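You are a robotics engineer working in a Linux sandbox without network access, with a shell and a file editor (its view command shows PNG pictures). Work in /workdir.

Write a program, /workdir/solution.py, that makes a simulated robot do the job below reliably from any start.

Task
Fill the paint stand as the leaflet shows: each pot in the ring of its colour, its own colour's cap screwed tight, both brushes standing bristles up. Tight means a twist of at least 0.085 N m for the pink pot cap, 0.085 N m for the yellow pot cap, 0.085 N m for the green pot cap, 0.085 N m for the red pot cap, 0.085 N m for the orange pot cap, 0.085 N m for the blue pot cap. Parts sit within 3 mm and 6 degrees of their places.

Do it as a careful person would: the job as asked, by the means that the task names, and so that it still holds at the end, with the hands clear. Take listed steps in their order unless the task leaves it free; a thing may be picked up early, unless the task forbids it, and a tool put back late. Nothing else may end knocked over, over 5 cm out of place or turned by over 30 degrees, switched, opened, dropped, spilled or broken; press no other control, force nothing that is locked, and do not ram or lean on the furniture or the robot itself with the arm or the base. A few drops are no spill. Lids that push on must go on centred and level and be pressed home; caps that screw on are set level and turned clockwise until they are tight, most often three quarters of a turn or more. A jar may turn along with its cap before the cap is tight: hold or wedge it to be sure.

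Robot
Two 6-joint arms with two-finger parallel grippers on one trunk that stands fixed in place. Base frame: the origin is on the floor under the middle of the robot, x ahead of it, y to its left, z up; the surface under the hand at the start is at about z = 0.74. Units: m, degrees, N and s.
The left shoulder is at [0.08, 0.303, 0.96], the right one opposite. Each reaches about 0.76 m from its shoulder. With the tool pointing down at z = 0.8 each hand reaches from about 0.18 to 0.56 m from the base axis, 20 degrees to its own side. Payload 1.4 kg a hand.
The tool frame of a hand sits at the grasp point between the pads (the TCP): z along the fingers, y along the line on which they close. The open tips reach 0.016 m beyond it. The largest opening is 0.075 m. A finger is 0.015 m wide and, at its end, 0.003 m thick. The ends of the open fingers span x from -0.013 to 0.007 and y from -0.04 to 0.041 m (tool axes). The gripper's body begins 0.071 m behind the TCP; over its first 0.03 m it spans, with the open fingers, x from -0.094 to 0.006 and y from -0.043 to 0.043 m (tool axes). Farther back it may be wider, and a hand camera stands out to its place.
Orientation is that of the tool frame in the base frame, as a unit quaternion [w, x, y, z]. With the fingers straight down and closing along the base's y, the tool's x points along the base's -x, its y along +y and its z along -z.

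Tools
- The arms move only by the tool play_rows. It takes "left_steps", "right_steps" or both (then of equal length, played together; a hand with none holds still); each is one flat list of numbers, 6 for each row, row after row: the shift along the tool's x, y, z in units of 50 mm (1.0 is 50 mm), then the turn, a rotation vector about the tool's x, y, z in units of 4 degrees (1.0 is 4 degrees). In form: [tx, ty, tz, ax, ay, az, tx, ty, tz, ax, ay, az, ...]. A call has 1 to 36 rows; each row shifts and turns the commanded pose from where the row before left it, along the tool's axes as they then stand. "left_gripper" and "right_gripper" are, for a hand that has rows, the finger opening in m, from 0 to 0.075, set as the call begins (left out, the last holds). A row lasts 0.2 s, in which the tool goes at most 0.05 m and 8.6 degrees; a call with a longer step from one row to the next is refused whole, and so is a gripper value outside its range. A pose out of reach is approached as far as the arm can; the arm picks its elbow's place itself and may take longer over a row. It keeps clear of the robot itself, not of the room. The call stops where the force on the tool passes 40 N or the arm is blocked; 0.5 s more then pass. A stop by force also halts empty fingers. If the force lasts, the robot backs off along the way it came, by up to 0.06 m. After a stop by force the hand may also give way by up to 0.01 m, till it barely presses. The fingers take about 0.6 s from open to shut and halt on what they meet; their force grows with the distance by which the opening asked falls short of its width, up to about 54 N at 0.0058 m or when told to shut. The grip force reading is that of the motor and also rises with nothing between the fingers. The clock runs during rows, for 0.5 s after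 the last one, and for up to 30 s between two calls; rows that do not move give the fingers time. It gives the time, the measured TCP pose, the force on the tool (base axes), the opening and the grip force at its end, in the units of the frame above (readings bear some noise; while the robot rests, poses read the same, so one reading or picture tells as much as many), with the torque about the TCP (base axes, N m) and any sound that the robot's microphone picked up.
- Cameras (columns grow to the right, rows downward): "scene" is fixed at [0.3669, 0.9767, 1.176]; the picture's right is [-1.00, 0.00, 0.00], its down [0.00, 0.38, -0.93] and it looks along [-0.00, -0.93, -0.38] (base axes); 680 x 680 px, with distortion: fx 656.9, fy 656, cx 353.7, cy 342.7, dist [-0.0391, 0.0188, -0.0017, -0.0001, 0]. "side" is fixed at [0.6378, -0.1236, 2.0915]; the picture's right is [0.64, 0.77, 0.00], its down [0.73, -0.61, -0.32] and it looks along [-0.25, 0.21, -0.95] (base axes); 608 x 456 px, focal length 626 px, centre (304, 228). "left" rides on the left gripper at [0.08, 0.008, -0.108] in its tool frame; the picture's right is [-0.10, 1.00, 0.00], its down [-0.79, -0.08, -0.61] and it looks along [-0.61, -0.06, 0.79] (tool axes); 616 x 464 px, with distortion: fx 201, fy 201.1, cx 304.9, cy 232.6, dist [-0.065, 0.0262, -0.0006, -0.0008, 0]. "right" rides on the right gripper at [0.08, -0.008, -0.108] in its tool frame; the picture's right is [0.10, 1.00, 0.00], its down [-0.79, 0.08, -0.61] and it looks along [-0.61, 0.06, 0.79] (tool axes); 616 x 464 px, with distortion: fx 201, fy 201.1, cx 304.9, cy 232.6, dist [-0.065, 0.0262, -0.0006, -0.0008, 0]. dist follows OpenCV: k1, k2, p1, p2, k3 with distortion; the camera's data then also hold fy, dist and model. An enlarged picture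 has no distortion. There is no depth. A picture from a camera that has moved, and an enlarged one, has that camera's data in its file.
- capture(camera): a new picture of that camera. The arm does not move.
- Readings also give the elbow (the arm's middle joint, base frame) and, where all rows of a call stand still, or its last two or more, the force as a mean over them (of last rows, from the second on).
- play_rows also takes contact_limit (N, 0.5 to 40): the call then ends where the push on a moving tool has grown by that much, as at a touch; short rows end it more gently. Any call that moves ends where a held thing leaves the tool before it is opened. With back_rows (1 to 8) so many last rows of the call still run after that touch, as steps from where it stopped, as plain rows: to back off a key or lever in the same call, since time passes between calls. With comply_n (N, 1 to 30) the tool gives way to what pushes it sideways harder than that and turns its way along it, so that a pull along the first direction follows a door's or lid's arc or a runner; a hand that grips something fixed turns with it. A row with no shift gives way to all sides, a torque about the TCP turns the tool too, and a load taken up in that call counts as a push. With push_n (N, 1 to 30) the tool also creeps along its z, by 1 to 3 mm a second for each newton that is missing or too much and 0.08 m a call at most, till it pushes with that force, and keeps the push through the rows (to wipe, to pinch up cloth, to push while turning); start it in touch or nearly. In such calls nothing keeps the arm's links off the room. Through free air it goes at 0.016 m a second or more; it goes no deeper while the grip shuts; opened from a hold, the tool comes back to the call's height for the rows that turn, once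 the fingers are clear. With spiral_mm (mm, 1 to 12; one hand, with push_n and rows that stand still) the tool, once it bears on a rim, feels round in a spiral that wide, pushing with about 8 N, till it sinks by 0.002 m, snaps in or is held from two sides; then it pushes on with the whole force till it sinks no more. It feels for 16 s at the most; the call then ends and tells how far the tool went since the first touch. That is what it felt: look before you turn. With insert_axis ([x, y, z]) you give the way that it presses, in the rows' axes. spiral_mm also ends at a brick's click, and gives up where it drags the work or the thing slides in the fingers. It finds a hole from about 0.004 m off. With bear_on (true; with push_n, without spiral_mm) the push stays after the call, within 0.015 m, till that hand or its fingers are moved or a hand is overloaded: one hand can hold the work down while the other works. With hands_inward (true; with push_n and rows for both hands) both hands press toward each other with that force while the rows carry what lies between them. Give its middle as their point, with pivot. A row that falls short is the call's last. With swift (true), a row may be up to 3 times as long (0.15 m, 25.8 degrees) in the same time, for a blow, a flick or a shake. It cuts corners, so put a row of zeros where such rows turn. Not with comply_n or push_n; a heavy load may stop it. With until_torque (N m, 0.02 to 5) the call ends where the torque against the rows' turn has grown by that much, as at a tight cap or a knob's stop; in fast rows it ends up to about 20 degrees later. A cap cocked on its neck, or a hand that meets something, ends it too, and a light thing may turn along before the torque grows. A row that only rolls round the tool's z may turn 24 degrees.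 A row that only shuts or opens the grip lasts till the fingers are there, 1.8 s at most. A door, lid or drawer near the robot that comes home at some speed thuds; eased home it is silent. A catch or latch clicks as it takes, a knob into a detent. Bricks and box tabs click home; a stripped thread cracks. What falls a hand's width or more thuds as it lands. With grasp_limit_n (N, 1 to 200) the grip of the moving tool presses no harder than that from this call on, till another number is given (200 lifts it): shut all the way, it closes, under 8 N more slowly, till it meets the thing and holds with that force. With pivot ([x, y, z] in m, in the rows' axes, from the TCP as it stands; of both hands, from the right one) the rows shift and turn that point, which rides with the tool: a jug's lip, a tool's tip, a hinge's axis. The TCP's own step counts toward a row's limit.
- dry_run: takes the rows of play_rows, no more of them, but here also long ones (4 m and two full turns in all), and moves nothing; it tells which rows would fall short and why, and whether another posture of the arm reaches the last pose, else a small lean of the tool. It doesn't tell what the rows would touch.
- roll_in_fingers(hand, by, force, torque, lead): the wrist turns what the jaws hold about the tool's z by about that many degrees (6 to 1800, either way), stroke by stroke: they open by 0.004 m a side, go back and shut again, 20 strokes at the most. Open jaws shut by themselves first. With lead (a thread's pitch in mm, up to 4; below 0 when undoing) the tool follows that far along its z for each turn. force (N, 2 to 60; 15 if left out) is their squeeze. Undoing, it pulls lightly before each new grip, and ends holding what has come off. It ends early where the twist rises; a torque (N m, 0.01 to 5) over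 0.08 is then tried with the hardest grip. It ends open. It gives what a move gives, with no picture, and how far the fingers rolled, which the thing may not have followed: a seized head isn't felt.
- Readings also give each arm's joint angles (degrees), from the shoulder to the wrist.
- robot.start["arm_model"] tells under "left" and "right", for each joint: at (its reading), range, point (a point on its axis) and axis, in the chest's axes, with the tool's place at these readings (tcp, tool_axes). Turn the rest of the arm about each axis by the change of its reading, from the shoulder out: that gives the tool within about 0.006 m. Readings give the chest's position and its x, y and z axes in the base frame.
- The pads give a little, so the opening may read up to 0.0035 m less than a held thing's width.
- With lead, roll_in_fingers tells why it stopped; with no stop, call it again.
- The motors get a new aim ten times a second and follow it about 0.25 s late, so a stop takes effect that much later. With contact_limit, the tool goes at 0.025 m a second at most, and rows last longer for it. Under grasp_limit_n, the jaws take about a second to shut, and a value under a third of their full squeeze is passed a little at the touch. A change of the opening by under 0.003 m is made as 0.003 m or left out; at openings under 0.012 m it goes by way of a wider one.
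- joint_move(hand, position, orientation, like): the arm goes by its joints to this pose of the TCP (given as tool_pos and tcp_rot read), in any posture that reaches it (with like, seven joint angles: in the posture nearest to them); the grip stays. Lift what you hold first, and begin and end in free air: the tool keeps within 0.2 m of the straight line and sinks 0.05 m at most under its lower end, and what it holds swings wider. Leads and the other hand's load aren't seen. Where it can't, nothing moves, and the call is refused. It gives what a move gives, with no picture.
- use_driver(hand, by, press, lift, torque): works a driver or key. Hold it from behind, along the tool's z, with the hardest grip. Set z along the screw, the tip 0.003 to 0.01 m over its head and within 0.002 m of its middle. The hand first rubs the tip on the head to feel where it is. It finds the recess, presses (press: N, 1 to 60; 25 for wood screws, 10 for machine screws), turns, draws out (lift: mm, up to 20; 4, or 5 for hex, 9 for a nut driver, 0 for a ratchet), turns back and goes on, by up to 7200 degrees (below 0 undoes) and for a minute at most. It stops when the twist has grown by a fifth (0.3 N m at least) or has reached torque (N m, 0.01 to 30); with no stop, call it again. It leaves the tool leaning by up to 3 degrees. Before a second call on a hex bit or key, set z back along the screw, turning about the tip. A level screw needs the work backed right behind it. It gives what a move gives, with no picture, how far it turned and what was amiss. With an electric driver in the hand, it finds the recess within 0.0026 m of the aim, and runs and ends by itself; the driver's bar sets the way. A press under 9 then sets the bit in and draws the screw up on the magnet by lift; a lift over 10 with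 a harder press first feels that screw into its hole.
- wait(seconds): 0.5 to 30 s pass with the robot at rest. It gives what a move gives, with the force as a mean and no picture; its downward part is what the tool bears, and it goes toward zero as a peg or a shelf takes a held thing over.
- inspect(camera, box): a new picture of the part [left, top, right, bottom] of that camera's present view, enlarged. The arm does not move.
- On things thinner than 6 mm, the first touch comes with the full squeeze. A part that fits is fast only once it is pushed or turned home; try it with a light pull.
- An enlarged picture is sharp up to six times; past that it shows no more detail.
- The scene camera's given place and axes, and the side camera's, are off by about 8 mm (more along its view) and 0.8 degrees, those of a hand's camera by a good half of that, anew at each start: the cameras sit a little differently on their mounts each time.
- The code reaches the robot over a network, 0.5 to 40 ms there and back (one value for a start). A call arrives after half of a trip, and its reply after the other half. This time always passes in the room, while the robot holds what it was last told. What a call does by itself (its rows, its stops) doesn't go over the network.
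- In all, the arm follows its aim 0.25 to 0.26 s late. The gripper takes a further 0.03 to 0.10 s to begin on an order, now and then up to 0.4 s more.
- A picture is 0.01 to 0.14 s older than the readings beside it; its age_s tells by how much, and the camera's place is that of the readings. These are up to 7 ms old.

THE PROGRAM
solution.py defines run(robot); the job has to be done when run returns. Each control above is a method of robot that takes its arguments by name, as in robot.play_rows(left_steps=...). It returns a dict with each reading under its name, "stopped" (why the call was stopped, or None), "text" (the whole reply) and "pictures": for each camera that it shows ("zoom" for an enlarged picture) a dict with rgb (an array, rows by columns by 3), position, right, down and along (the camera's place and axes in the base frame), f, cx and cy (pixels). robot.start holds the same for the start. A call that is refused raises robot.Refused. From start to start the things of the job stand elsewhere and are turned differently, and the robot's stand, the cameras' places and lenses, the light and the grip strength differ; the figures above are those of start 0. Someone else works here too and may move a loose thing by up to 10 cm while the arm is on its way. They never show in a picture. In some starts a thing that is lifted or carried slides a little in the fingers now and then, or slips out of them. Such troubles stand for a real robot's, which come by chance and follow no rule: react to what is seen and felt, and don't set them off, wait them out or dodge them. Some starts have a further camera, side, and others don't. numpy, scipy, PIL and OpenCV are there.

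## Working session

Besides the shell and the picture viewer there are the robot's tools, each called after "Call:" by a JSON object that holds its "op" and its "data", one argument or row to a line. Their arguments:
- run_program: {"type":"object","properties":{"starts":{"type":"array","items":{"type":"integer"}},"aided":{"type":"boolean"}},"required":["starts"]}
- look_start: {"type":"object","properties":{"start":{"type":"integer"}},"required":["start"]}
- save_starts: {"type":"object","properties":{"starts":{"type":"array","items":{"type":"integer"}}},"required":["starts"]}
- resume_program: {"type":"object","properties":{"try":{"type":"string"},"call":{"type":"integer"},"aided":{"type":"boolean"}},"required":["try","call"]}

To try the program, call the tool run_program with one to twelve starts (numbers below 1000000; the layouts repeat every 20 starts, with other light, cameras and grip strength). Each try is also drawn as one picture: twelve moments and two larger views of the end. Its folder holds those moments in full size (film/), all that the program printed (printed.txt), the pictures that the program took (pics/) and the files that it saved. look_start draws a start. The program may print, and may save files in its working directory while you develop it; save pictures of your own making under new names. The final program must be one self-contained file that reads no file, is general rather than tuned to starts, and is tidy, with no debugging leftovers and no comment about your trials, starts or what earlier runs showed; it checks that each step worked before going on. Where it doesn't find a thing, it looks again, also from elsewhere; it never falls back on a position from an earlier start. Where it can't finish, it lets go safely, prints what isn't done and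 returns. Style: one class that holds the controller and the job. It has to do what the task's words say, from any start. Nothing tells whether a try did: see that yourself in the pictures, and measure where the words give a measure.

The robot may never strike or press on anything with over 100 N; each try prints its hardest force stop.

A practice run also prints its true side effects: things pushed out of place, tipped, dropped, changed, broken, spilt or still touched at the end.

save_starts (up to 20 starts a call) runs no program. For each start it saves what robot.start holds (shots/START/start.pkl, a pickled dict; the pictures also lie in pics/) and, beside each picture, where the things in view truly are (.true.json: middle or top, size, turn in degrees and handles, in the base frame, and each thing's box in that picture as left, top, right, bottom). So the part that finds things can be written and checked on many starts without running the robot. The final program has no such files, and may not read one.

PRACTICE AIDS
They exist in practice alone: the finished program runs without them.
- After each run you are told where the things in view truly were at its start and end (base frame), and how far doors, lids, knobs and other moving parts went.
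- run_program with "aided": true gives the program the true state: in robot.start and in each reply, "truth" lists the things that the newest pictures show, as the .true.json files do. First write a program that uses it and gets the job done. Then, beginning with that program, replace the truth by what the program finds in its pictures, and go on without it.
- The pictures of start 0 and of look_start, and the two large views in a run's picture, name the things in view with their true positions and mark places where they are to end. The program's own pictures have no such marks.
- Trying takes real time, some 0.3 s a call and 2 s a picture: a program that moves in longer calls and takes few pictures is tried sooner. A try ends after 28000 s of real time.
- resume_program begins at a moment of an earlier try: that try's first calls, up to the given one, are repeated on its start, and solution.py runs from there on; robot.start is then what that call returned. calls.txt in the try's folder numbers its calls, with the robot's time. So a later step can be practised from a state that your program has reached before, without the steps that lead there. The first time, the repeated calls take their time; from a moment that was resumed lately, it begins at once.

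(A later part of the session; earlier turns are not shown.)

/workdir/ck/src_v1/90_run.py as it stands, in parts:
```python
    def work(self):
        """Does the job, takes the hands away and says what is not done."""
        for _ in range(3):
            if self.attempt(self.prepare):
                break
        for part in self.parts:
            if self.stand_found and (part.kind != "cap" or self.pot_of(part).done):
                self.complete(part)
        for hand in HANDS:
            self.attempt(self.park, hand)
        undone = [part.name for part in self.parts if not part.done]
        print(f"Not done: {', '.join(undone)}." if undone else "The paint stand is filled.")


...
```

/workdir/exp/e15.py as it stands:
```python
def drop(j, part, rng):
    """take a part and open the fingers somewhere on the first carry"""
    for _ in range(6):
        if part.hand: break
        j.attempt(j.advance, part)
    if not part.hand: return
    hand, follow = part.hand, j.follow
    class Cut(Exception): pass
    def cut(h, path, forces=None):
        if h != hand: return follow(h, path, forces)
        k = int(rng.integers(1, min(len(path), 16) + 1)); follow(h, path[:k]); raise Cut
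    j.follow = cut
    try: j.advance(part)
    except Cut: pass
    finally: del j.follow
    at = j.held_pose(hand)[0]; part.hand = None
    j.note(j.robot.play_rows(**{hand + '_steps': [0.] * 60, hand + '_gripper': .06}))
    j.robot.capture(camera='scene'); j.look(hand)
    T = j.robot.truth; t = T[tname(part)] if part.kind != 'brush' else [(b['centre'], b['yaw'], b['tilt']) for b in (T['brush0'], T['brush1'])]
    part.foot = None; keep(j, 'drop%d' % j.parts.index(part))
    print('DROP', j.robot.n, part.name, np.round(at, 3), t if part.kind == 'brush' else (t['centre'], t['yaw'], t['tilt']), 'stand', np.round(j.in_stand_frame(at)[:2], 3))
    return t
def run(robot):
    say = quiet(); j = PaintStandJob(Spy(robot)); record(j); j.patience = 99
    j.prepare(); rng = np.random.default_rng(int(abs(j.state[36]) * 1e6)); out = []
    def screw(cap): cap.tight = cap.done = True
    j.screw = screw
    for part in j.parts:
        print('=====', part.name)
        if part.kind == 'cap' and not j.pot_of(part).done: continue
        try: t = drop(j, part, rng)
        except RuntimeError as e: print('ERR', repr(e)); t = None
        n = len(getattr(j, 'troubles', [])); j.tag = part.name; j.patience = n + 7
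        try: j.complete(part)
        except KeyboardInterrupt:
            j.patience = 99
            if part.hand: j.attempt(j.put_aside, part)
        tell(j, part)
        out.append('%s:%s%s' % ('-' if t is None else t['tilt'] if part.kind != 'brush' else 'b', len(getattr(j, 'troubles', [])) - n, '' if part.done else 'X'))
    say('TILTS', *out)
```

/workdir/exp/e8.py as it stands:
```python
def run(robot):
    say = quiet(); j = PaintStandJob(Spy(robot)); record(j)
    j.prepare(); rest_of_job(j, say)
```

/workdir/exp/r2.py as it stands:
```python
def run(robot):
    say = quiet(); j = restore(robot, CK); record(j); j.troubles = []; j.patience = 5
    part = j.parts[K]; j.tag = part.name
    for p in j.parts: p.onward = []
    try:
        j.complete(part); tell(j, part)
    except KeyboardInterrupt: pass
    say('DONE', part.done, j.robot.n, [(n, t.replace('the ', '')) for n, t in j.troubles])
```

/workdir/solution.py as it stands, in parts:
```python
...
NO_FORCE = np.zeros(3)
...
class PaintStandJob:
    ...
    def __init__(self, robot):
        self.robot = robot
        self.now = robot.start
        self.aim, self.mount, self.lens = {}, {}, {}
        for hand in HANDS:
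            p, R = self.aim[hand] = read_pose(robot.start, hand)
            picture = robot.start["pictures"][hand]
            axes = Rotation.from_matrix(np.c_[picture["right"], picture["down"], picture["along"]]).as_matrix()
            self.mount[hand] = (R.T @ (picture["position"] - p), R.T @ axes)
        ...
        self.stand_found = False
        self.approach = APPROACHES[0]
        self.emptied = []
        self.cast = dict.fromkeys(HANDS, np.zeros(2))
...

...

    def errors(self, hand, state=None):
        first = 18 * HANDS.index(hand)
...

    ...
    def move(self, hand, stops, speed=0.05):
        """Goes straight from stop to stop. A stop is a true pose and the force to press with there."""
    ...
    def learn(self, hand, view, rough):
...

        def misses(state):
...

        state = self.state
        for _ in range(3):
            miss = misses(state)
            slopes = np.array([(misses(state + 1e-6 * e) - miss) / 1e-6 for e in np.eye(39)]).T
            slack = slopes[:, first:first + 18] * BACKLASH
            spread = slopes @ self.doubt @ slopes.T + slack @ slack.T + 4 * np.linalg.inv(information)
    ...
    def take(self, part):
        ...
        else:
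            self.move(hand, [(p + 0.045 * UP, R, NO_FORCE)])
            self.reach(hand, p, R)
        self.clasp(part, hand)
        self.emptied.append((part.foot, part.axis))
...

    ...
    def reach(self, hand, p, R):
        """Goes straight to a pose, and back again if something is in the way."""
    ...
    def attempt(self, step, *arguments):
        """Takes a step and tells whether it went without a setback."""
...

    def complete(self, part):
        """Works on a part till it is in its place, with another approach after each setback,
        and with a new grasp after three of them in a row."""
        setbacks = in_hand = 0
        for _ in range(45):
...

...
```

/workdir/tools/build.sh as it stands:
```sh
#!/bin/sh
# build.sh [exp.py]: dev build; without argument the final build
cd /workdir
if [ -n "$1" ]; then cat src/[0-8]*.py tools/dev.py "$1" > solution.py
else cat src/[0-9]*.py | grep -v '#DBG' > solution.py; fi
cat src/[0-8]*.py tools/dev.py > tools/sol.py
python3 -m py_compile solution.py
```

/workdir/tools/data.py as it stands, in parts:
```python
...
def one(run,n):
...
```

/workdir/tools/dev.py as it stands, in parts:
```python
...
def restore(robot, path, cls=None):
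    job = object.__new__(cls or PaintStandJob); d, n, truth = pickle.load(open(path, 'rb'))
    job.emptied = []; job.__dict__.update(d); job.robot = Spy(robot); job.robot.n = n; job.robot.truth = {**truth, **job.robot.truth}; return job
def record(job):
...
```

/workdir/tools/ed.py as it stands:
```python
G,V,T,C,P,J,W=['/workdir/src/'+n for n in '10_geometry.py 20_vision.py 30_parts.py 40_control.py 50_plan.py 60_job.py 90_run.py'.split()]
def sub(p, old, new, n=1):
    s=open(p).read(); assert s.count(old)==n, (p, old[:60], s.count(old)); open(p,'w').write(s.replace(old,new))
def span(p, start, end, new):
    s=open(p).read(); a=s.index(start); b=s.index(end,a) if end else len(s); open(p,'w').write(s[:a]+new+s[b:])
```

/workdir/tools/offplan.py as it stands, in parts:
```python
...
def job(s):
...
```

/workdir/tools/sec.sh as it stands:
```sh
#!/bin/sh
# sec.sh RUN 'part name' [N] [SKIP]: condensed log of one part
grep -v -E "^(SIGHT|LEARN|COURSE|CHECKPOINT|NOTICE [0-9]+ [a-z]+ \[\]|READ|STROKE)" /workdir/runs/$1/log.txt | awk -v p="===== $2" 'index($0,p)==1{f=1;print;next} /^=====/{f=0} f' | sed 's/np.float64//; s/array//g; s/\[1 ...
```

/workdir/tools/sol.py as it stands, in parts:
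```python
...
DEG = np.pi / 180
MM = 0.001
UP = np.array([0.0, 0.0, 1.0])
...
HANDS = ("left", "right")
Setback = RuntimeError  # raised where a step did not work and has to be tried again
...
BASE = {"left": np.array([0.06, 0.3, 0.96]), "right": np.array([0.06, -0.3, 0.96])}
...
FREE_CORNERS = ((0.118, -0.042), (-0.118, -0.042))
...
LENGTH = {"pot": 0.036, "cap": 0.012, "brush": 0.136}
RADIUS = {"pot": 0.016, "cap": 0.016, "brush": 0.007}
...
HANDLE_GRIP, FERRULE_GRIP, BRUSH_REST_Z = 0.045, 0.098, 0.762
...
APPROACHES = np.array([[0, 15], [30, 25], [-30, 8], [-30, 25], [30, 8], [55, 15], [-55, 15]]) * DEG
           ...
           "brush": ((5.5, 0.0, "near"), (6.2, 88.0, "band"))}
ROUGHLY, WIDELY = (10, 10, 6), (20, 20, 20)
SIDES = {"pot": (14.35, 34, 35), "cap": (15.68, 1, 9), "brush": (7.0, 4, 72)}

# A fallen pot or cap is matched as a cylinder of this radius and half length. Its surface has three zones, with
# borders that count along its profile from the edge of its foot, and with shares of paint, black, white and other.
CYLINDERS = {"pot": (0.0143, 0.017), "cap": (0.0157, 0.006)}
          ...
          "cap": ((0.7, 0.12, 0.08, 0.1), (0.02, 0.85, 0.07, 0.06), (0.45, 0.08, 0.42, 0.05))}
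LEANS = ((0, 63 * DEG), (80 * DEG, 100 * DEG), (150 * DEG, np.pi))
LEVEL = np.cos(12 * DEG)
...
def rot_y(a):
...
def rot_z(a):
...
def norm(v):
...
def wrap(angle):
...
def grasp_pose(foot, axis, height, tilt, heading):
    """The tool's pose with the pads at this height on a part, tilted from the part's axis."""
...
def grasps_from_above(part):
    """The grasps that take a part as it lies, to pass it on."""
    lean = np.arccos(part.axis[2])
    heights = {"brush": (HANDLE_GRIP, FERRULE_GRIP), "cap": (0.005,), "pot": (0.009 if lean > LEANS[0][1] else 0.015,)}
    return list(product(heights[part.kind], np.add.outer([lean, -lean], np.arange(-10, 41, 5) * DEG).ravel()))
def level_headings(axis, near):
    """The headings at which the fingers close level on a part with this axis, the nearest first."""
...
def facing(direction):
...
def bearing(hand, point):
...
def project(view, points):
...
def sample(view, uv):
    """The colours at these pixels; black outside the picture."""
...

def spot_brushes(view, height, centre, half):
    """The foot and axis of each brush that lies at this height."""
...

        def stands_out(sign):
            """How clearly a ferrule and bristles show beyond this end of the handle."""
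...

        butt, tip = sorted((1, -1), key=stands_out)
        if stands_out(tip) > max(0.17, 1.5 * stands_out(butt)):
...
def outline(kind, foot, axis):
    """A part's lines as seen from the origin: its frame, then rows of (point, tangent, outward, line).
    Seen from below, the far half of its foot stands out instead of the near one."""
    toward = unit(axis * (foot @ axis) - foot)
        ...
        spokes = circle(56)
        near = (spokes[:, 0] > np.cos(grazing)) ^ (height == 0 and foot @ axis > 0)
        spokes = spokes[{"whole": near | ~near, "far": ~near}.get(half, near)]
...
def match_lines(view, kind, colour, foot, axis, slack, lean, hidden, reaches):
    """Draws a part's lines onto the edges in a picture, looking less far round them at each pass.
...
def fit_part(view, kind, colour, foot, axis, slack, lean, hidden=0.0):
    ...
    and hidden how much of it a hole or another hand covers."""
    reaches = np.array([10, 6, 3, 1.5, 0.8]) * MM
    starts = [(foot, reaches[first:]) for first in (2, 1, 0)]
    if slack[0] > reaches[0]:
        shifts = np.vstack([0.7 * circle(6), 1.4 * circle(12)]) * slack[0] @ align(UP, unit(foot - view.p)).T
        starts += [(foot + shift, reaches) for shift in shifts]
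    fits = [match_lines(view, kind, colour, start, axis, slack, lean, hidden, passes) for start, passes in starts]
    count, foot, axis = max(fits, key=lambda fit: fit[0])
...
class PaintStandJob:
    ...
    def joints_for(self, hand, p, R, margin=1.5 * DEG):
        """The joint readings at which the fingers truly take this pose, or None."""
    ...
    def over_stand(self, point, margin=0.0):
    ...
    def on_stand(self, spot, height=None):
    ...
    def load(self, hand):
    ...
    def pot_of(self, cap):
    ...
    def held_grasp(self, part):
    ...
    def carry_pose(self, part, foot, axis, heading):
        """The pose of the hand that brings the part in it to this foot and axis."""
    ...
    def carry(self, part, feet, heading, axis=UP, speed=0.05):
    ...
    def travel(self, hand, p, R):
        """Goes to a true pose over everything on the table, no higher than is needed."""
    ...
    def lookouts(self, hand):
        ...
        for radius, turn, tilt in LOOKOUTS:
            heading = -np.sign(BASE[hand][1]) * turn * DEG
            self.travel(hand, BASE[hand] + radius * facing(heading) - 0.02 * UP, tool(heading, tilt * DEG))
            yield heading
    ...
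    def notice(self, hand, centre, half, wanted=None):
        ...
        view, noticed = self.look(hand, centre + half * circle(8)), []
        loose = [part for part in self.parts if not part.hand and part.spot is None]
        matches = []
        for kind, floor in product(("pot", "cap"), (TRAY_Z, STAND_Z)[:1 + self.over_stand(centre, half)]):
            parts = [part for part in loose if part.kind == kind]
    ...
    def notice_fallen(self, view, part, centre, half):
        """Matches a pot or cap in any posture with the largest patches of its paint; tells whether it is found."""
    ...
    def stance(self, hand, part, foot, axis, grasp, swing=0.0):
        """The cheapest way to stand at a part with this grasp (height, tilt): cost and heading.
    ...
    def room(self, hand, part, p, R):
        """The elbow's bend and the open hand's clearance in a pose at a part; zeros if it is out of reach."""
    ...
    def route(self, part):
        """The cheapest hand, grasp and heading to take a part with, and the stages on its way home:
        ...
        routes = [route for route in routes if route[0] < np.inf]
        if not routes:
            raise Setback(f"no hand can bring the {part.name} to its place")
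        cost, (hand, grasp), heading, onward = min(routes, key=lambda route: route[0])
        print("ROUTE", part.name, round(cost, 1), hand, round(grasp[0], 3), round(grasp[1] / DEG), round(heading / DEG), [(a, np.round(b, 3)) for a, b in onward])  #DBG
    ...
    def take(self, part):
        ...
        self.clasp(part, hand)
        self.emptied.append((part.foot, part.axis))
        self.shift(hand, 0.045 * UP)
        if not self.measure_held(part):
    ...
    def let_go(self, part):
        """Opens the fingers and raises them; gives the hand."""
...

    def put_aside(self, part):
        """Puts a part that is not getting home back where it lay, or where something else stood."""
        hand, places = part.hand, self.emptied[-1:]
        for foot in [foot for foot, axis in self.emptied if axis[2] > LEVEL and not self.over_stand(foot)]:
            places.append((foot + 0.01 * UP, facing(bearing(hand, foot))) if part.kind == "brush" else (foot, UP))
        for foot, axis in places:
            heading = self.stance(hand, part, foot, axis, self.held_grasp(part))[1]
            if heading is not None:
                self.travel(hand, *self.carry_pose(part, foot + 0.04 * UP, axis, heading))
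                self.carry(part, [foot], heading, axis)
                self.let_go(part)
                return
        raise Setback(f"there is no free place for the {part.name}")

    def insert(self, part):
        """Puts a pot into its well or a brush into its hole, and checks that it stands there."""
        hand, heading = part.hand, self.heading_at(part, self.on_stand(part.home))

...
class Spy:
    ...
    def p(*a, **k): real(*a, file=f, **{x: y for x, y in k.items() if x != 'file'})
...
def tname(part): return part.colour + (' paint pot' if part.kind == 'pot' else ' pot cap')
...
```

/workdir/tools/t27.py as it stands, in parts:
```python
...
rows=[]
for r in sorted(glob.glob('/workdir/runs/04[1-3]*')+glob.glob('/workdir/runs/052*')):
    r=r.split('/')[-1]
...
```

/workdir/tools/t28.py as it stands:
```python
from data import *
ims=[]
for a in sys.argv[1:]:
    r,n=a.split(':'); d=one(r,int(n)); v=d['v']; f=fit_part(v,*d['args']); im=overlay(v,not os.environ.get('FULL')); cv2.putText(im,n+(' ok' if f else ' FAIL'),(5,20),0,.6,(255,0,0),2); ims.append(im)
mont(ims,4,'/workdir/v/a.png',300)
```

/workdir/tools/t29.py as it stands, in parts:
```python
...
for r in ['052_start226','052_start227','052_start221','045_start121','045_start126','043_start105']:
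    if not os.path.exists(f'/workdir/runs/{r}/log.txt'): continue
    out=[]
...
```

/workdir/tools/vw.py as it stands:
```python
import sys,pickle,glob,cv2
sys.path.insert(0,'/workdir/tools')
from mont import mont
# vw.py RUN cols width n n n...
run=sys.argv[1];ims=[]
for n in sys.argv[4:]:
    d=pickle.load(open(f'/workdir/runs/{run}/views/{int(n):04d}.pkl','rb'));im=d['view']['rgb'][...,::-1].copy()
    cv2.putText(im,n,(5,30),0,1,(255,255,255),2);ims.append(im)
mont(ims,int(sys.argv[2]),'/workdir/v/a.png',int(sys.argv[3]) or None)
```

```bash
cd /workdir/tools && cat > t30.py <<'E'
from data import *
import sol, inspect
src=inspect.getsource(spot_brushes); a=src.index('        butt, tip = sorted'); 
exec(src[:a].replace('def spot_brushes','def cands')+'        found.append((middle, axis, stands_out(1), stands_out(-1)))\n    return found\n',sol.__dict__)
reaches=np.array([10, 6, 3, 1.5, 0.8]) * MM
def count(v,f,a):
    return max(match_lines(v,'brush','purple',f,a,np.array([10,10,10])*MM,2*DEG,0,reaches[k:])[0] for k in (1,0))
rows=[]
for r in sorted(glob.glob('/workdir/runs/04[0-5]*')+glob.glob('/workdir/runs/052*')):
    r=r.split('/')[-1]
    if not os.path.exists(f'/workdir/runs/{r}/log.txt'): continue
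    L=[l for l in open(f'/workdir/runs/{r}/log.txt') if l.startswith('NOTICE')]
    first=min([int(l.split()[1]) for l in open(f'/workdir/runs/{r}/log.txt') if l.startswith('DROP') and 'brush' in l],default=9999)
    for l in L:
        n=int(l.split()[1])
        if 'brush' not in l and n<first: continue
        try: d=one(r,n)
        except FileNotFoundError: continue
        v=d['v']; pix=(np.array([308,232])-v.centre)/v.f; ray=v.R@np.r_[pix,1]; c=v.p+ray*(.762-v.p[2])/ray[2]
        for m,a,s1,s2 in sol.cands(v,BRUSH_REST_Z,c,.17):
            T=[d['truth'][k] for k in ('brush0','brush1') if k in d['truth']]
            if not T: continue
            b=min(T,key=lambda b:norm(b['centre']-m))
            if a@facing((b['yaw']+90)*DEG)<0: a,s1,s2=-a,s2,s1
            rows.append((r,n,b['centre'][2]<.757 or n>first,round(s1,2),round(s2,2),count(v,m-.044*a,a),count(v,m+.044*a,-a),round(float(norm(m-v.p)),2)))
pickle.dump(rows,open('/tmp/b.pkl','wb'))
N=np.array([x[3:] for x in rows if not x[2]],float); print(len(N)); print(np.percentile(np.c_[N[:,:2],N[:,0]-N[:,1],N[:,2:4],N[:,2]-N[:,3]],[0,2,10,50,90,100],axis=0))
for x in rows:
    if x[2] or x[5]<x[6]-3 or x[3]<1.5*x[4]: print(x[0][4:],x[1],int(x[2]),*[float(k) for k in x[3:]],end=' | ')
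E
time python3 t30.py
```

```text
193
[[  0.       0.      -0.26     0.       0.     -71.    ]
 [  0.       0.      -0.0516  47.36    48.68   -11.12  ]
 [  0.112    0.       0.094   65.2     61.      -4.8   ]
 [  0.35     0.03     0.32    96.      88.       7.    ]
 [  0.49     0.06     0.46   111.     108.8     22.    ]
 [  1.35     0.26     1.24   126.     116.      85.    ]]
start10 68 0 0.5099999904632568 0.0 71.0 88.0 0.32 | start17 58 0 0.25999999046325684 0.019999999552965164 94.0 100.0 0.29 | start5 299 0 0.009999999776482582 0.05999999865889549 123.0 95.0 0.32 | start5 365 0 0.009999999776482582 0.05999999865889549 126.0 96.0 0.32 | start5 431 0 0.05000000074505806 0.07000000029802322 125.0 95.0 0.32 | start8 334 0 0.0 0.05999999865889549 70.0 65.0 0.19 | start102 474 0 0.3700000047683716 0.0 80.0 86.0 0.18 | start102 600 0 0.3499999940395355 0.07000000029802322 88.0 93.0 0.21 | start102 641 0 0.3799999952316284 0.09000000357627869 82.0 86.0 0.21 | start103 60 0 0.4099999964237213 0.0 75.0 82.0 0.18 | start104 671 0 1.2300000190734863 0.029999999329447746 76.0 86.0 0.2 | start106 57 0 0.30000001192092896 0.0 86.0 90.0 0.28 | start107 69 0 0.4699999988079071 0.0 83.0 90.0 0.27 | start109 61 0 0.4300000071525574 0.019999999552965164 109.0 113.0 0.29 | start112 59 0 0.0 0.029999999329447746 78.0 71.0 0.31 | start121 58 0 0.4300000071525574 0.029999999329447746 109.0 114.0 0.29 | start121 346 0 0.0 0.05999999865889549 83.0 57.0 0.24 | start121 346 0 0.0 0.25999999046325684 79.0 68.0 0.23 | start121 419 1 0.49000000953674316 0.07999999821186066 96.0 90.0 0.2 | start126 370 1 0.33000001311302185 0.029999999329447746 103.0 90.0 0.21 | start126 370 1 1.0700000524520874 0.11999999731779099 81.0 69.0 0.22 | start127 69 0 0.49000000953674316 0.0 82.0 89.0 0.28 | start127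 411 1 0.33000001311302185 0.07999999821186066 91.0 92.0 0.21 | start134 395 0 0.44999998807907104 0.019999999552965164 82.0 86.0 0.14 | start134 404 0 0.11999999731779099 0.009999999776482582 62.0 67.0 0.14 | start134 416 1 0.25 0.0 81.0 0.0 0.14 | start134 416 1 0.3400000035762787 0.0 101.0 92.0 0.15 | start134 419 1 0.15000000596046448 0.019999999552965164 78.0 0.0 0.14 | start134 419 1 0.3100000023841858 0.029999999329447746 101.0 92.0 0.15 | start134 423 1 0.20000000298023224 0.009999999776482582 0.0 0.0 0.14 | start134 423 1 0.3400000035762787 0.029999999329447746 98.0 91.0 0.15 | start134 427 1 0.3199999928474426 0.009999999776482582 90.0 81.0 0.14 | start134 427 1 0.3100000023841858 0.029999999329447746 99.0 95.0 0.15 | start134 431 1 0.3799999952316284 0.019999999552965164 95.0 88.0 0.14 | start134 431 1 0.3400000035762787 0.029999999329447746 100.0 92.0 0.15 | start134 435 1 0.36000001430511475 0.009999999776482582 100.0 93.0 0.15 | start134 435 1 0.23000000417232513 0.019999999552965164 99.0 93.0 0.15 | start139 369 1 0.49000000953674316 0.07999999821186066 103.0 96.0 0.22 | start139 369 1 0.3700000047683716 0.0 101.0 102.0 0.24 | start221 402 0 0.36000001430511475 0.05999999865889549 111.0 116.0 0.29 | start221 466 0 0.36000001430511475 0.05000000074505806 106.0 110.0 0.28 | start221 467 0 0.4000000059604645 0.03999999910593033 105.0 109.0 0.28 | start221 468 0 0.3700000047683716 0.03999999910593033 106.0 112.0 0.29 | start221 524 0 0.4000000059604645 0.05000000074505806 108.0 112.0 0.28 | start221 526 0 0.3700000047683716 0.05000000074505806 106.0 111.0 0.28 | start221 654 1 0.3799999952316284 0.05000000074505806 115.0 107.0 0.28 | start221 654 1 0.30000001192092896 0.05000000074505806 126.0 71.0 0.31 | start221 658 1 0.33000001311302185 0.05000000074505806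 99.0 62.0 0.19 | start221 700 1 0.38999998569488525 0.07999999821186066 101.0 75.0 0.19 | start226 77 0 0.20999999344348907 0.0 78.0 83.0 0.28 | start226 488 0 0.4000000059604645 0.0 78.0 84.0 0.29 | start226 763 0 0.30000001192092896 0.019999999552965164 0.0 71.0 0.34 | start226 807 1 0.029999999329447746 0.029999999329447746 98.0 79.0 0.34 | start226 808 1 0.17000000178813934 0.03999999910593033 91.0 84.0 0.34 | start226 812 1 0.550000011920929 0.0 78.0 83.0 0.29 | start226 813 1 0.07999999821186066 0.5 81.0 75.0 0.4 | start226 817 1 0.14000000059604645 0.20999999344348907 124.0 0.0 0.21 | start226 826 1 0.1899999976158142 0.10000000149011612 125.0 0.0 0.16 | start226 830 1 0.20000000298023224 0.14000000059604645 117.0 65.0 0.2 | start226 878 1 0.12999999523162842 0.12999999523162842 122.0 0.0 0.18 | start226 879 1 0.14000000059604645 0.25 124.0 66.0 0.18 | start226 883 1 0.1599999964237213 0.27000001072883606 122.0 106.0 0.2 | start226 892 1 0.15000000596046448 0.1599999964237213 126.0 0.0 0.16 | start226 893 1 0.18000000715255737 0.3100000023841858 127.0 67.0 0.16 | start226 897 1 0.11999999731779099 0.25 124.0 104.0 0.2 | start226 906 1 0.10999999940395355 0.18000000715255737 123.0 0.0 0.16 | start226 907 1 0.15000000596046448 0.23999999463558197 127.0 0.0 0.17 | start226 911 1 0.1599999964237213 0.25999999046325684 124.0 110.0 0.2 | start226 920 1 0.12999999523162842 0.15000000596046448 127.0 0.0 0.16 | start226 921 1 0.18000000715255737 0.23000000417232513 127.0 68.0 0.16 | start226 952 1 0.4300000071525574 0.10000000149011612 92.0 84.0 0.2 | start227 101 0 0.30000001192092896 0.019999999552965164 89.0 97.0 0.29 | start227 101 0 0.25999999046325684 0.019999999552965164 83.0 89.0 0.3 | start227 890 0 0.0 0.1899999976158142 34.0 56.0 0.34 | start227 895 0 0.5199999809265137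 0.0 56.0 87.0 0.27 | start227 1179 1 0.36000001430511475 0.0 48.0 51.0 0.29 | start227 1181 1 0.36000001430511475 0.0 51.0 52.0 0.29 | start227 1191 1 0.0 0.029999999329447746 72.0 0.0 0.4 | start227 1199 1 0.07999999821186066 0.18000000715255737 123.0 106.0 0.33 | start227 1205 1 0.1599999964237213 0.03999999910593033 86.0 76.0 0.2 | start227 1206 1 0.14000000059604645 0.05000000074505806 109.0 83.0 0.2 | start227 1301 1 0.44999998807907104 0.05000000074505806 86.0 90.0 0.19 | 
real	1m2.326s
user	1m1.735s
sys	0m0.569s
```

```bash
cd /workdir/tools && python3 - <<'E'
import pickle, numpy as np
rows=pickle.load(open('/tmp/b.pkl','rb'))
for w in (50,70,100):
    L=[(x[5]-x[6]+w*(x[3]-x[4]),x) for x in rows]
    print(w,[(x[0][9:],x[1],round(float(l)),x[7]) for l,x in L if l<7])
from ed import *
span(T,'''        def stands_out(sign):''','''    return found


def outline''','''        def evidence(tip):
            """How well the handle's lines match with the tip this way, and how clearly something shows beyond it."""
            line = middle + np.outer(np.linspace(0.055, 0.085, 12), tip)
            strips = sample(view, project(view, line + np.array([-0.013, 0, 0.013])[:, None, None] * across))
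            contrast = norm(np.diff(np.log(strips + 8), axis=0)).min(0) * (strips.max(-1) > 0).all(0)
            return 70 * contrast.mean() + max(match_lines(view, "brush", "purple", middle - 0.044 * tip, tip, 0.01,
                                                          2 * DEG, 0, REACHES[first:])[0] for first in (0, 1))

        lead = evidence(axis) - evidence(-axis)
        if abs(lead) > 5:
            found.append((middle - 0.044 * np.sign(lead) * axis, np.sign(lead) * axis))
''')
sub(T,'''    reaches = np.array([10, 6, 3, 1.5, 0.8]) * MM
    starts = [(foot, reaches[first:]) for first in (2, 1, 0)]
    if slack[0] > reaches[0]:
''','''    starts = [(foot, REACHES[first:]) for first in (2, 1, 0)]
    if slack[0] > REACHES[0]:
''')
sub(T,'''(foot + shift, reaches) for shift in shifts]
    fits = [match_lines(view, kind, colour, start, axis, slack, lean, hidden, passes) for start, passes in starts]''','''(foot + shift, REACHES) for shift in shifts]
    fits = [match_lines(view, kind, colour, start, axis, slack, lean, hidden, reaches) for start, reaches in starts]''')
sub(G,'''ROUGHLY, WIDELY = (10, 10, 6), (20, 20, 20)
SIDES = {"pot": (14.35, 34, 35), "cap": (15.68, 1, 9), "brush": (7.0, 4, 72)}
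''','''SIDES = {"pot": (14.35, 34, 35), "cap": (15.68, 1, 9), "brush": (7.0, 4, 72)}
ROUGHLY, WIDELY = (10, 10, 6), (20, 20, 20)
REACHES = np.array([10, 6, 3, 1.5, 0.8]) * MM
''')
E
cd .. && tools/build.sh exp/e8.py && cd tools && python3 t28.py 043_start102:601 043_start102:603 041_start10:830 041_start10:876
```

```text
50 [('17', 58, 6, 0.29), ('8', 334, 2, 0.19), ('112', 59, 6, 0.31), ('121', 346, -2, 0.23), ('134', 395, 0, 0.14), ('134', 404, 0, 0.14), ('139', 316, -2, 0.24), ('226', 77, 6, 0.28), ('226', 763, -57, 0.34), ('226', 813, -15, 0.4), ('227', 88, 0, 0.4), ('227', 101, 6, 0.29), ('227', 101, 6, 0.3), ('227', 890, -32, 0.34), ('227', 895, -5, 0.27), ('227', 1002, 4, 0.24)]
70 [('8', 334, 1, 0.19), ('112', 59, 5, 0.31), ('121', 346, -7, 0.23), ('134', 395, 2, 0.14), ('134', 404, 3, 0.14), ('139', 316, -2, 0.24), ('226', 763, -51, 0.34), ('226', 813, -23, 0.4), ('227', 88, 0, 0.4), ('227', 890, -35, 0.34), ('227', 895, 5, 0.27), ('227', 1002, 4, 0.24)]
100 [('8', 334, -1, 0.19), ('112', 59, 4, 0.31), ('121', 346, -15, 0.23), ('134', 395, 4, 0.14), ('134', 404, 6, 0.14), ('139', 316, -2, 0.24), ('226', 763, -43, 0.34), ('226', 813, -36, 0.4), ('226', 883, 5, 0.2), ('226', 911, 4, 0.2), ('227', 88, 0, 0.4), ('227', 890, -41, 0.34), ('227', 1002, 4, 0.24), ('227', 1199, 7, 0.33)]
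```

View /workdir/v/a.png

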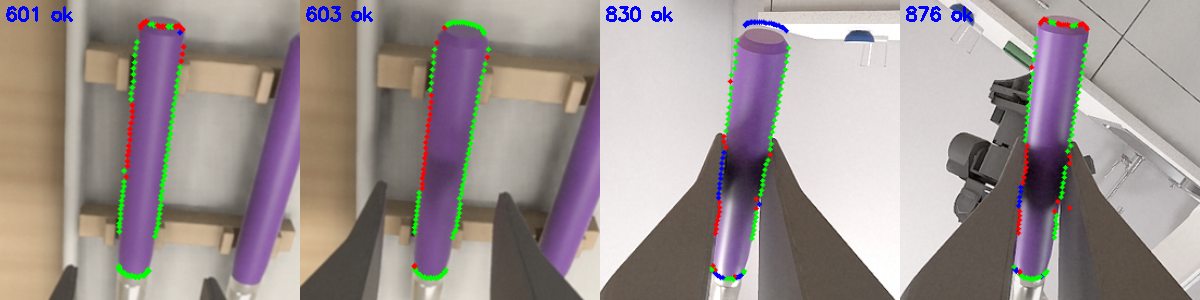

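```bash
cd /workdir/tools && python3 - <<'E'
from ed import *
sub(T,'''(spokes[:, 0] > np.cos(grazing)) ^ (height == 0 and foot @ axis > 0)''','''(spokes[:, 0] > np.cos(grazing)) | (height == 0 and foot @ axis > 0)''')
sub(T,'''    Seen from below, the far half of its foot stands out instead of the near one."""''','''    Seen from below, the whole edge of its foot shows."""''')
E
cd .. && tools/build.sh exp/e8.py && cd tools && python3 t27.py | tail -1; python3 t28.py 043_start102:601 043_start102:603 041_start10:830 041_start10:876 043_start102:609 052_start221:661 052_start226:831 052_start226:837
```

```text
185 [83.1243 91.3622  1.463 ] [32. 49. 70.] [32.  48.4 81. ]
```

View /workdir/v/a.png

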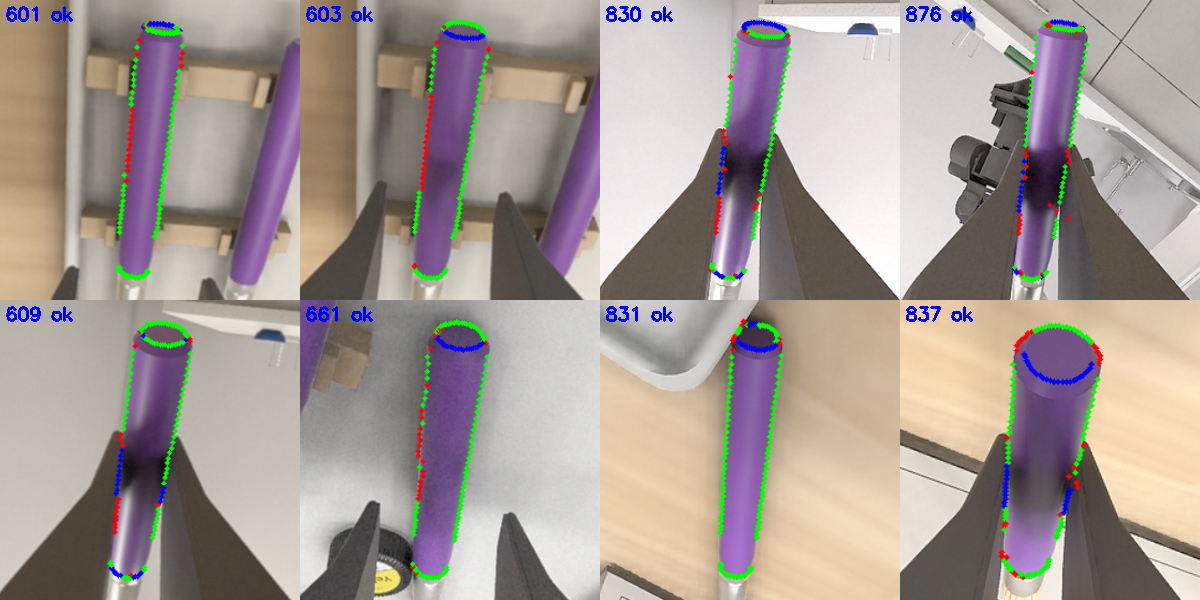

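```bash
cd /workdir/tools && cat > t31.py <<'E'
from data import *
import sol
def offjob(r,k):
    j=object.__new__(PaintStandJob); d,n,truth=pickle.load(open(f'/workdir/runs/{r}/ck_drop{k}.pkl','rb')); j.emptied=[]; j.__dict__.update(d); j.robot=SimpleNamespace(n=n,truth=truth); j.approach=APPROACHES[0]; return j
if __name__=='__main__':
  for r,k,n in (('052_start221',1,158),('052_start221',2,202),('052_start226',8,629),('052_start227',0,129),('052_start227',0,148),('052_start227',0,152),('052_start227',0,156)):
    j=offjob(r,k); p=j.parts[k]; d=one(r,n); t=d['truth'][tname(p)]; st=d['truth']['paint stand']
    c=j.on_stand((np.array(t['centre'])-st['centre'])@rot_z(st['yaw']*DEG)-[0,0,.017]); print(r,p.name,'true',c.round(3),t['tilt'],t['yaw'])
    for q in j.parts[:k]:
        if not q.done: q.foot=None
    j.notice_fallen(d['v'],p,c,.075)
    try: j.route(p)
    except RuntimeError as e:
        print(e)
        for hand in HANDS:
            for hd in level_headings(p.axis,bearing(hand,p.foot))[:1]:
                for g in grasps_from_above(p):
                    P,R=grasp_pose(p.foot,p.axis,*g,hd); tilt=np.arctan2(R[:,2]@facing(hd),-R[2,2])/DEG
                    if -15<tilt<60 and round(tilt)%10<5: print('  ',hand,round(wrap(hd-bearing(hand,p.foot))/DEG),round(g[1]/DEG),round(tilt),np.round(np.array(j.room(hand,p,P,R))/[DEG,MM]),j.joints_for(hand,P,R) is not None)
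E
python3 t31.py
```

```text
052_start221 yellow pot true [0.543 0.006 0.785] 74 166.0
FALLEN 144 yellow pot 485 [0.548 0.006 0.78 ] [0.46 0.87 0.17]
ROUTE yellow pot 11.8 right 0.009 110 62 [('pass', array([0.024, 0.524]))]
052_start221 pink pot true [0.61  0.017 0.785] 52 -64.0
FALLEN 173 pink pot 627 [0.617 0.013 0.781] [0.63 0.49 0.6 ]
ROUTE pink pot 13.0 right 0.015 93 38 [('pass', array([0.024, 0.698]))]
052_start226 pink cap true [0.42  0.113 0.78 ] 180 89.0
FALLEN 609 pink cap 544 [0.417 0.111 0.784] [-0. -0. -1.]
ROUTE pink cap 12.8 left 0.005 -165 -48 [('pass', array([0.009, 0.524]))]
052_start227 green pot true [0.431 0.088 0.758] 180 -135.0
FALLEN 118 green pot 415 [0.435 0.092 0.756] [ 0.15  0.16 -0.98]
ROUTE green pot 9.9 left 0.009 182 48 [('pass', array([0.023, 0.436]))]
052_start227 green pot true [0.431 0.088 0.758] 180 -135.0
FALLEN 118 green pot 429 [0.433 0.092 0.756] [-0. -0. -1.]
ROUTE green pot 9.2 left 0.009 195 -79 [('pass', array([0.023, 0.436]))]
052_start227 green pot true [0.431 0.088 0.758] 180 -135.0
FALLEN 118 green pot 465 [0.434 0.093 0.756] [ 0.08  0.36 -0.93]
ROUTE green pot 9.7 left 0.009 -143 257 [('pass', array([0.023, 0.436]))]
052_start227 green pot true [0.431 0.088 0.758] 180 -135.0
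FALLEN 118 green pot 413 [0.433 0.095 0.757] [ 0.02  0.45 -0.89]
ROUTE green pot 9.4 left 0.009 -138 267 [('pass', array([0.023, 0.436]))]
```

```bash
cd /workdir/tools && python3 - <<'E'
from ed import *
sub(G,'(150 * DEG, np.pi))','(170 * DEG, np.pi))')
sub(G,'''"pot": (0.009 if lean > LEANS[0][1] else 0.015,)}''','''"pot": (0.009, 0.015)[int(lean < LEANS[0][1]):]}''')
sub(P,'''            heading = -np.sign(BASE[hand][1]) * turn * DEG
''','''            heading = -np.sign(BASE[hand][1]) * (turn * DEG - abs(self.approach[0]) / 3)
''')
sub(P,'''        loose = [part for part in self.parts if not part.hand and part.spot is None]
        matches = []
''','''        fallen = wanted and wanted.kind != "brush" and wanted.foot is not None and wanted.axis[2] < LEVEL
        loose = [part for part in self.parts if not part.hand and part.spot is None and not (fallen and part is wanted)]
        matches = []
''')
sub(P,'''        if not routes:
            raise Setback(f"no hand can bring''','''        if not routes:
            part.foot = None
            raise Setback(f"no hand can bring''')
sub(J,'''        self.emptied.append((part.foot, part.axis))
''','''        if part.axis[2] > LEVEL and not self.over_stand(part.foot):
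            self.emptied.insert(0, part.foot)
''')
span(J,'    def put_aside','    def insert','''    def put_aside(self, part):
        """Puts a part that is not getting home down where something stood before, in a posture that the grasp allows."""
        hand, size = part.hand, LENGTH[part.kind]
        corners = [self.on_stand(corner, 0) for corner in FREE_CORNERS if part.kind != "brush"]
        leans = {"pot": (0, 90, -90, 180), "cap": (0, 180), "brush": (90, -90)}[part.kind]
        for lean, place in product(leans, self.emptied + corners):
            axis = rot_z(bearing(hand, place)) @ rot_y(lean * DEG) @ UP
            foot = place - axis * size / 2 + UP * (RADIUS[part.kind] if abs(lean) == 90 else size / 2)
            heading = self.stance(hand, part, foot, axis, self.held_grasp(part))[1]
            if heading is not None:
                self.travel(hand, *self.carry_pose(part, foot + 0.04 * UP, axis, heading))
                self.carry(part, [foot], heading, axis)
                self.let_go(part)
                return
        raise Setback(f"there is no free place for the {part.name}")

''')
sub(W,'''            if self.stand_found and (part.kind != "cap" or self.pot_of(part).done):
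''','''            if self.stand_found and not any(map(self.load, HANDS)) and (part.kind != "cap" or self.pot_of(part).done):
''')
E
cd .. && tools/build.sh exp/e8.py; tools/sec.sh 052_start226 'red pot' 40 10;  tools/sec.sh 052_start221 'blue cap' 20 10
```

```text
DROP 398 red pot [0.448 0.14 0.845] ([0.408, 0.253, 0.756], 101.0, 91) stand [-0.01 0.028]
FALLEN 401 red pot 743 [0.393 0.269 0.755] [-0.98 -0.17 -0. ]
NOTICE 401 left ['red pot']
ROUTE red pot 7.8 left 0.009 -75 10 [('pass', ([0.023, 0.349]))]
FALLEN 405 red pot 806 [0.395 0.267 0.752] [-0.99 -0.15 -0. ]
NOTICE 405 left ['red pot']
AT 407 [ 0.9 0.4 -0.7]
CLASP 408 red pot 0.037
Setback: the fingers did not shut on the red pot
ROUTE red pot 7.4 left 0.009 -65 8 [('pass', ([0.023, 0.436]))]
FALLEN 413 red pot 834 [0.395 0.266 0.753] [-1. -0.08 0.01]
NOTICE 413 left ['red pot']
AT 415 [ 1.3 -0.2 -0.8]
CLASP 416 red pot 0.037
Setback: the fingers did not shut on the red pot
ROUTE red pot 9.2 left 0.009 -80 4 [('pass', ([0.023, 0.349]))]
FALLEN 421 red pot 815 [0.396 0.268 0.754] [-1. -0.07 0. ]
NOTICE 421 left ['red pot']
AT 423 [ 1.2 -0.8 -0.1]
CLASP 424 red pot 0.037
Setback: the fingers did not shut on the red pot
ROUTE red pot 8.0 left 0.009 -65 4 [('pass', ([0.023, 0.436]))]
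FALLEN 429 red pot 932 [0.398 0.262 0.752] [-1. -0.01 -0.01]
NOTICE 429 left ['red pot']
AT 431 [-2.8 0.7 -7.9]
CLASP 432 red pot 0.031
MEET 0.23 (([0.4034, 0.0642, 0.928 ]), ([-0.9679, 0.0875, 0.2358]), ([0.3474, 1.9726]))
MEASURE 439 red pot (([ 4.7, -1.3, 1.9]), (5.4))
AT 440 [0.4 0.6 0.2]
MEASURE 441 red pot (([ 0.9, -0.1, -0.1]), (1.0))
AT 442 [ 0.9 0.6 -0.2]
CLASP 443 red pot 0.0304
MEASURE 448 red pot (5, 5, 5) (([-0.4, 0.4, -0. ]), (0.8))
MEASURE 452 red pot (5, 5, 5) (([ 0.4, -0. , -0.2]), (0.8))
MEASURE 455 red pot (5, 5, 5) (([-0.2, 0. , 0. ]), (0.7))
INSERT 456 [-1.3 0.5 1.6]
SEATED 457 [-0.9 0.5 0.6]
MEASURE 461 red pot (1.2, 1.2, 5) (([-0.3, -0.2, -0.1]), (0.3))
EXAMINE 461 red pot [-0.4 -0.1 -0.1] 0.3
TRUE red pot [-1.5 -0.1 0. ] 0 seen [-0.4 -0.1 0. ]
DROP 458 blue cap [ 0.513 -0.012 0.833] ([0.517, -0.008, 0.788], -20.0, 36) stand [0.029 0.045]
NOTICE 466 right ['pink cap', 'red cap', 'orange cap', 'yellow cap', 'purple brush', 'purple brush']
NOTICE 467 right ['red cap', 'pink cap', 'orange cap', 'yellow cap', 'purple brush']
NOTICE 468 right ['purple brush', 'purple brush']
NOTICE 471 right ['red cap', 'blue cap']
ROUTE blue cap 4.6 right 0.008 25 2 []
FALLEN 475 blue cap 549 [ 0.513 -0.014 0.784] [-0.3 -0.01 0.95]
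NOTICE 475 right ['blue cap']
AT 477 [-1. -0.7 -1.5]
CLASP 478 blue cap 0.0322
MEASURE 480 blue cap (5, 5, 5) (([-0.1, 1.1, 6.3]), (19.2))
Setback: the right hand cannot bring the blue cap to [0.465 0.06 0.788]
Setback: the right hand cannot bring the blue cap to [0.465 0.06 0.788]
Setback: the right hand cannot bring the blue cap to [0.465 0.06 0.788]
ROUTE blue cap 1.4 right 0.008 25 2 []
FALLEN 489 blue cap 621 [ 0.515 -0.014 0.785] [-0.36 -0.04 0.93]
NOTICE 489 right ['blue cap']
ROUTE blue cap 6.5 left 0.007 10 6 []
FALLEN 495 blue cap 476 [ 0.518 -0.011 0.783] [-0.24 -0.11 0.96]
NOTICE 495 left ['blue cap']
```

```bash
cd /workdir && python3 tools/vw.py 052_start226 4 300 401 405 421 429
```

```text
(no output)
```

View /workdir/v/a.png

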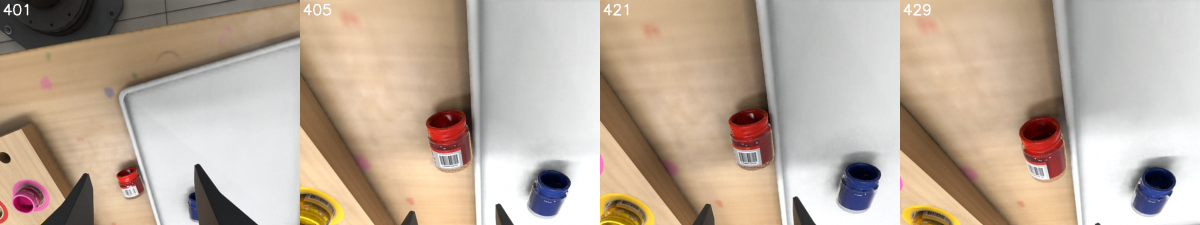

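```bash
cd /workdir/tools && python3 - <<'E'
from ed import *
sub(C,'''        self.approach = APPROACHES[0]
''','''        self.setbacks = 0
''')
sub(C,'''    def errors(self, hand, state=None):''','''    @property
    def approach(self):
        return APPROACHES[self.setbacks % len(APPROACHES)]

    def errors(self, hand, state=None):''')
span(J,'        setbacks = in_hand = 0','        if part.hand:\n            self.attempt(self.put_aside','''        self.setbacks = in_hand = 0
        for _ in range(45):
            failed = not self.attempt(self.put_aside if in_hand == 3 else self.advance, part)
            self.setbacks, in_hand = self.setbacks + failed, in_hand + failed if part.hand else 0
            if part.done or self.setbacks > 15:
                break
''')
sub(J,'''            self.move(hand, [(p + 0.045 * UP, R, NO_FORCE)])
            self.reach(hand, p, R)
''','''            # Every other time, a fallen pot is taken higher up, over a tray's rim that it may have rolled against.
            higher = 0.006 * (part.kind == "pot" and self.setbacks % 2 == 0)
            self.move(hand, [(p + 0.045 * UP, R, NO_FORCE)])
            self.reach(hand, p + higher * UP, R)
''')
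sub(W,'''        for _ in range(3):
            if self.attempt(self.prepare):
                break
''','''        while self.setbacks < 3 and not self.attempt(self.prepare):
            self.setbacks += 1
''')
sub('/workdir/exp/e15.py',"j.parts.index(part))","[q is part for q in j.parts].index(True))")
sub('/workdir/exp/e15.py',"        try: j.complete(part)\n","        try: j.complete(part, 1)\n")
sub('/workdir/exp/e15.py',"        try: t = drop(j, part, rng)\n","        j.setbacks = 0\n        try: t = drop(j, part, rng)\n")
sub('/workdir/exp/r2.py',"j.complete(part);","j.complete(part, 1);")
sub(J,'''    def complete(self, part):
''','''    def complete(self, part, first=0):  #DEV
''')
sub(J,'''        self.setbacks = in_hand = 0
''','''        self.setbacks = in_hand = 0
        self.setbacks = first  #DBG
''')
sub('/workdir/tools/dev.py','job.emptied = []; job.__dict__.update(d);','job.__dict__.update(d); job.emptied = [e for e in getattr(job, "emptied", []) if len(e) == 3]; job.setbacks = 0;')
sub('/workdir/tools/t31.py','j.approach=APPROACHES[0]','j.setbacks=0')
sub('/workdir/tools/build.sh',"grep -v '#DBG'","grep -v '#DBG' | sed 's/, first=0):  #DEV/):/'")
E
cd .. && grep -n "approach" src/* tools/offplan.py | cut -c1-150; tools/build.sh && grep -n "def complete" -A6 solution.py; tools/build.sh exp/e15.py
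```

```text
src/10_geometry.py:60:# How the hands work. An approach is the turn and tilt that a hand prefers; each setback brings on the next.
src/40_control.py:31:    def approach(self):
src/50_plan.py:7:            heading = -np.sign(BASE[hand][1]) * (turn * DEG - abs(self.approach[0]) / 3)
src/50_plan.py:105:        best, (liked, tilt) = (np.inf, None), self.approach + [toward, 0]
src/60_job.py:346:        """Works on a part till it is in its place, with another approach after each setback,
1599:    def complete(self, part):
1600-        """Works on a part till it is in its place, with another approach after each setback,
1601-        and with a new grasp after three of them in a row."""
1602-        self.setbacks = in_hand = 0
1603-        for _ in range(45):
1604-            failed = not self.attempt(self.put_aside if in_hand == 3 else self.advance, part)
1605-            self.setbacks, in_hand = self.setbacks + failed, in_hand + failed if part.hand else 0
```

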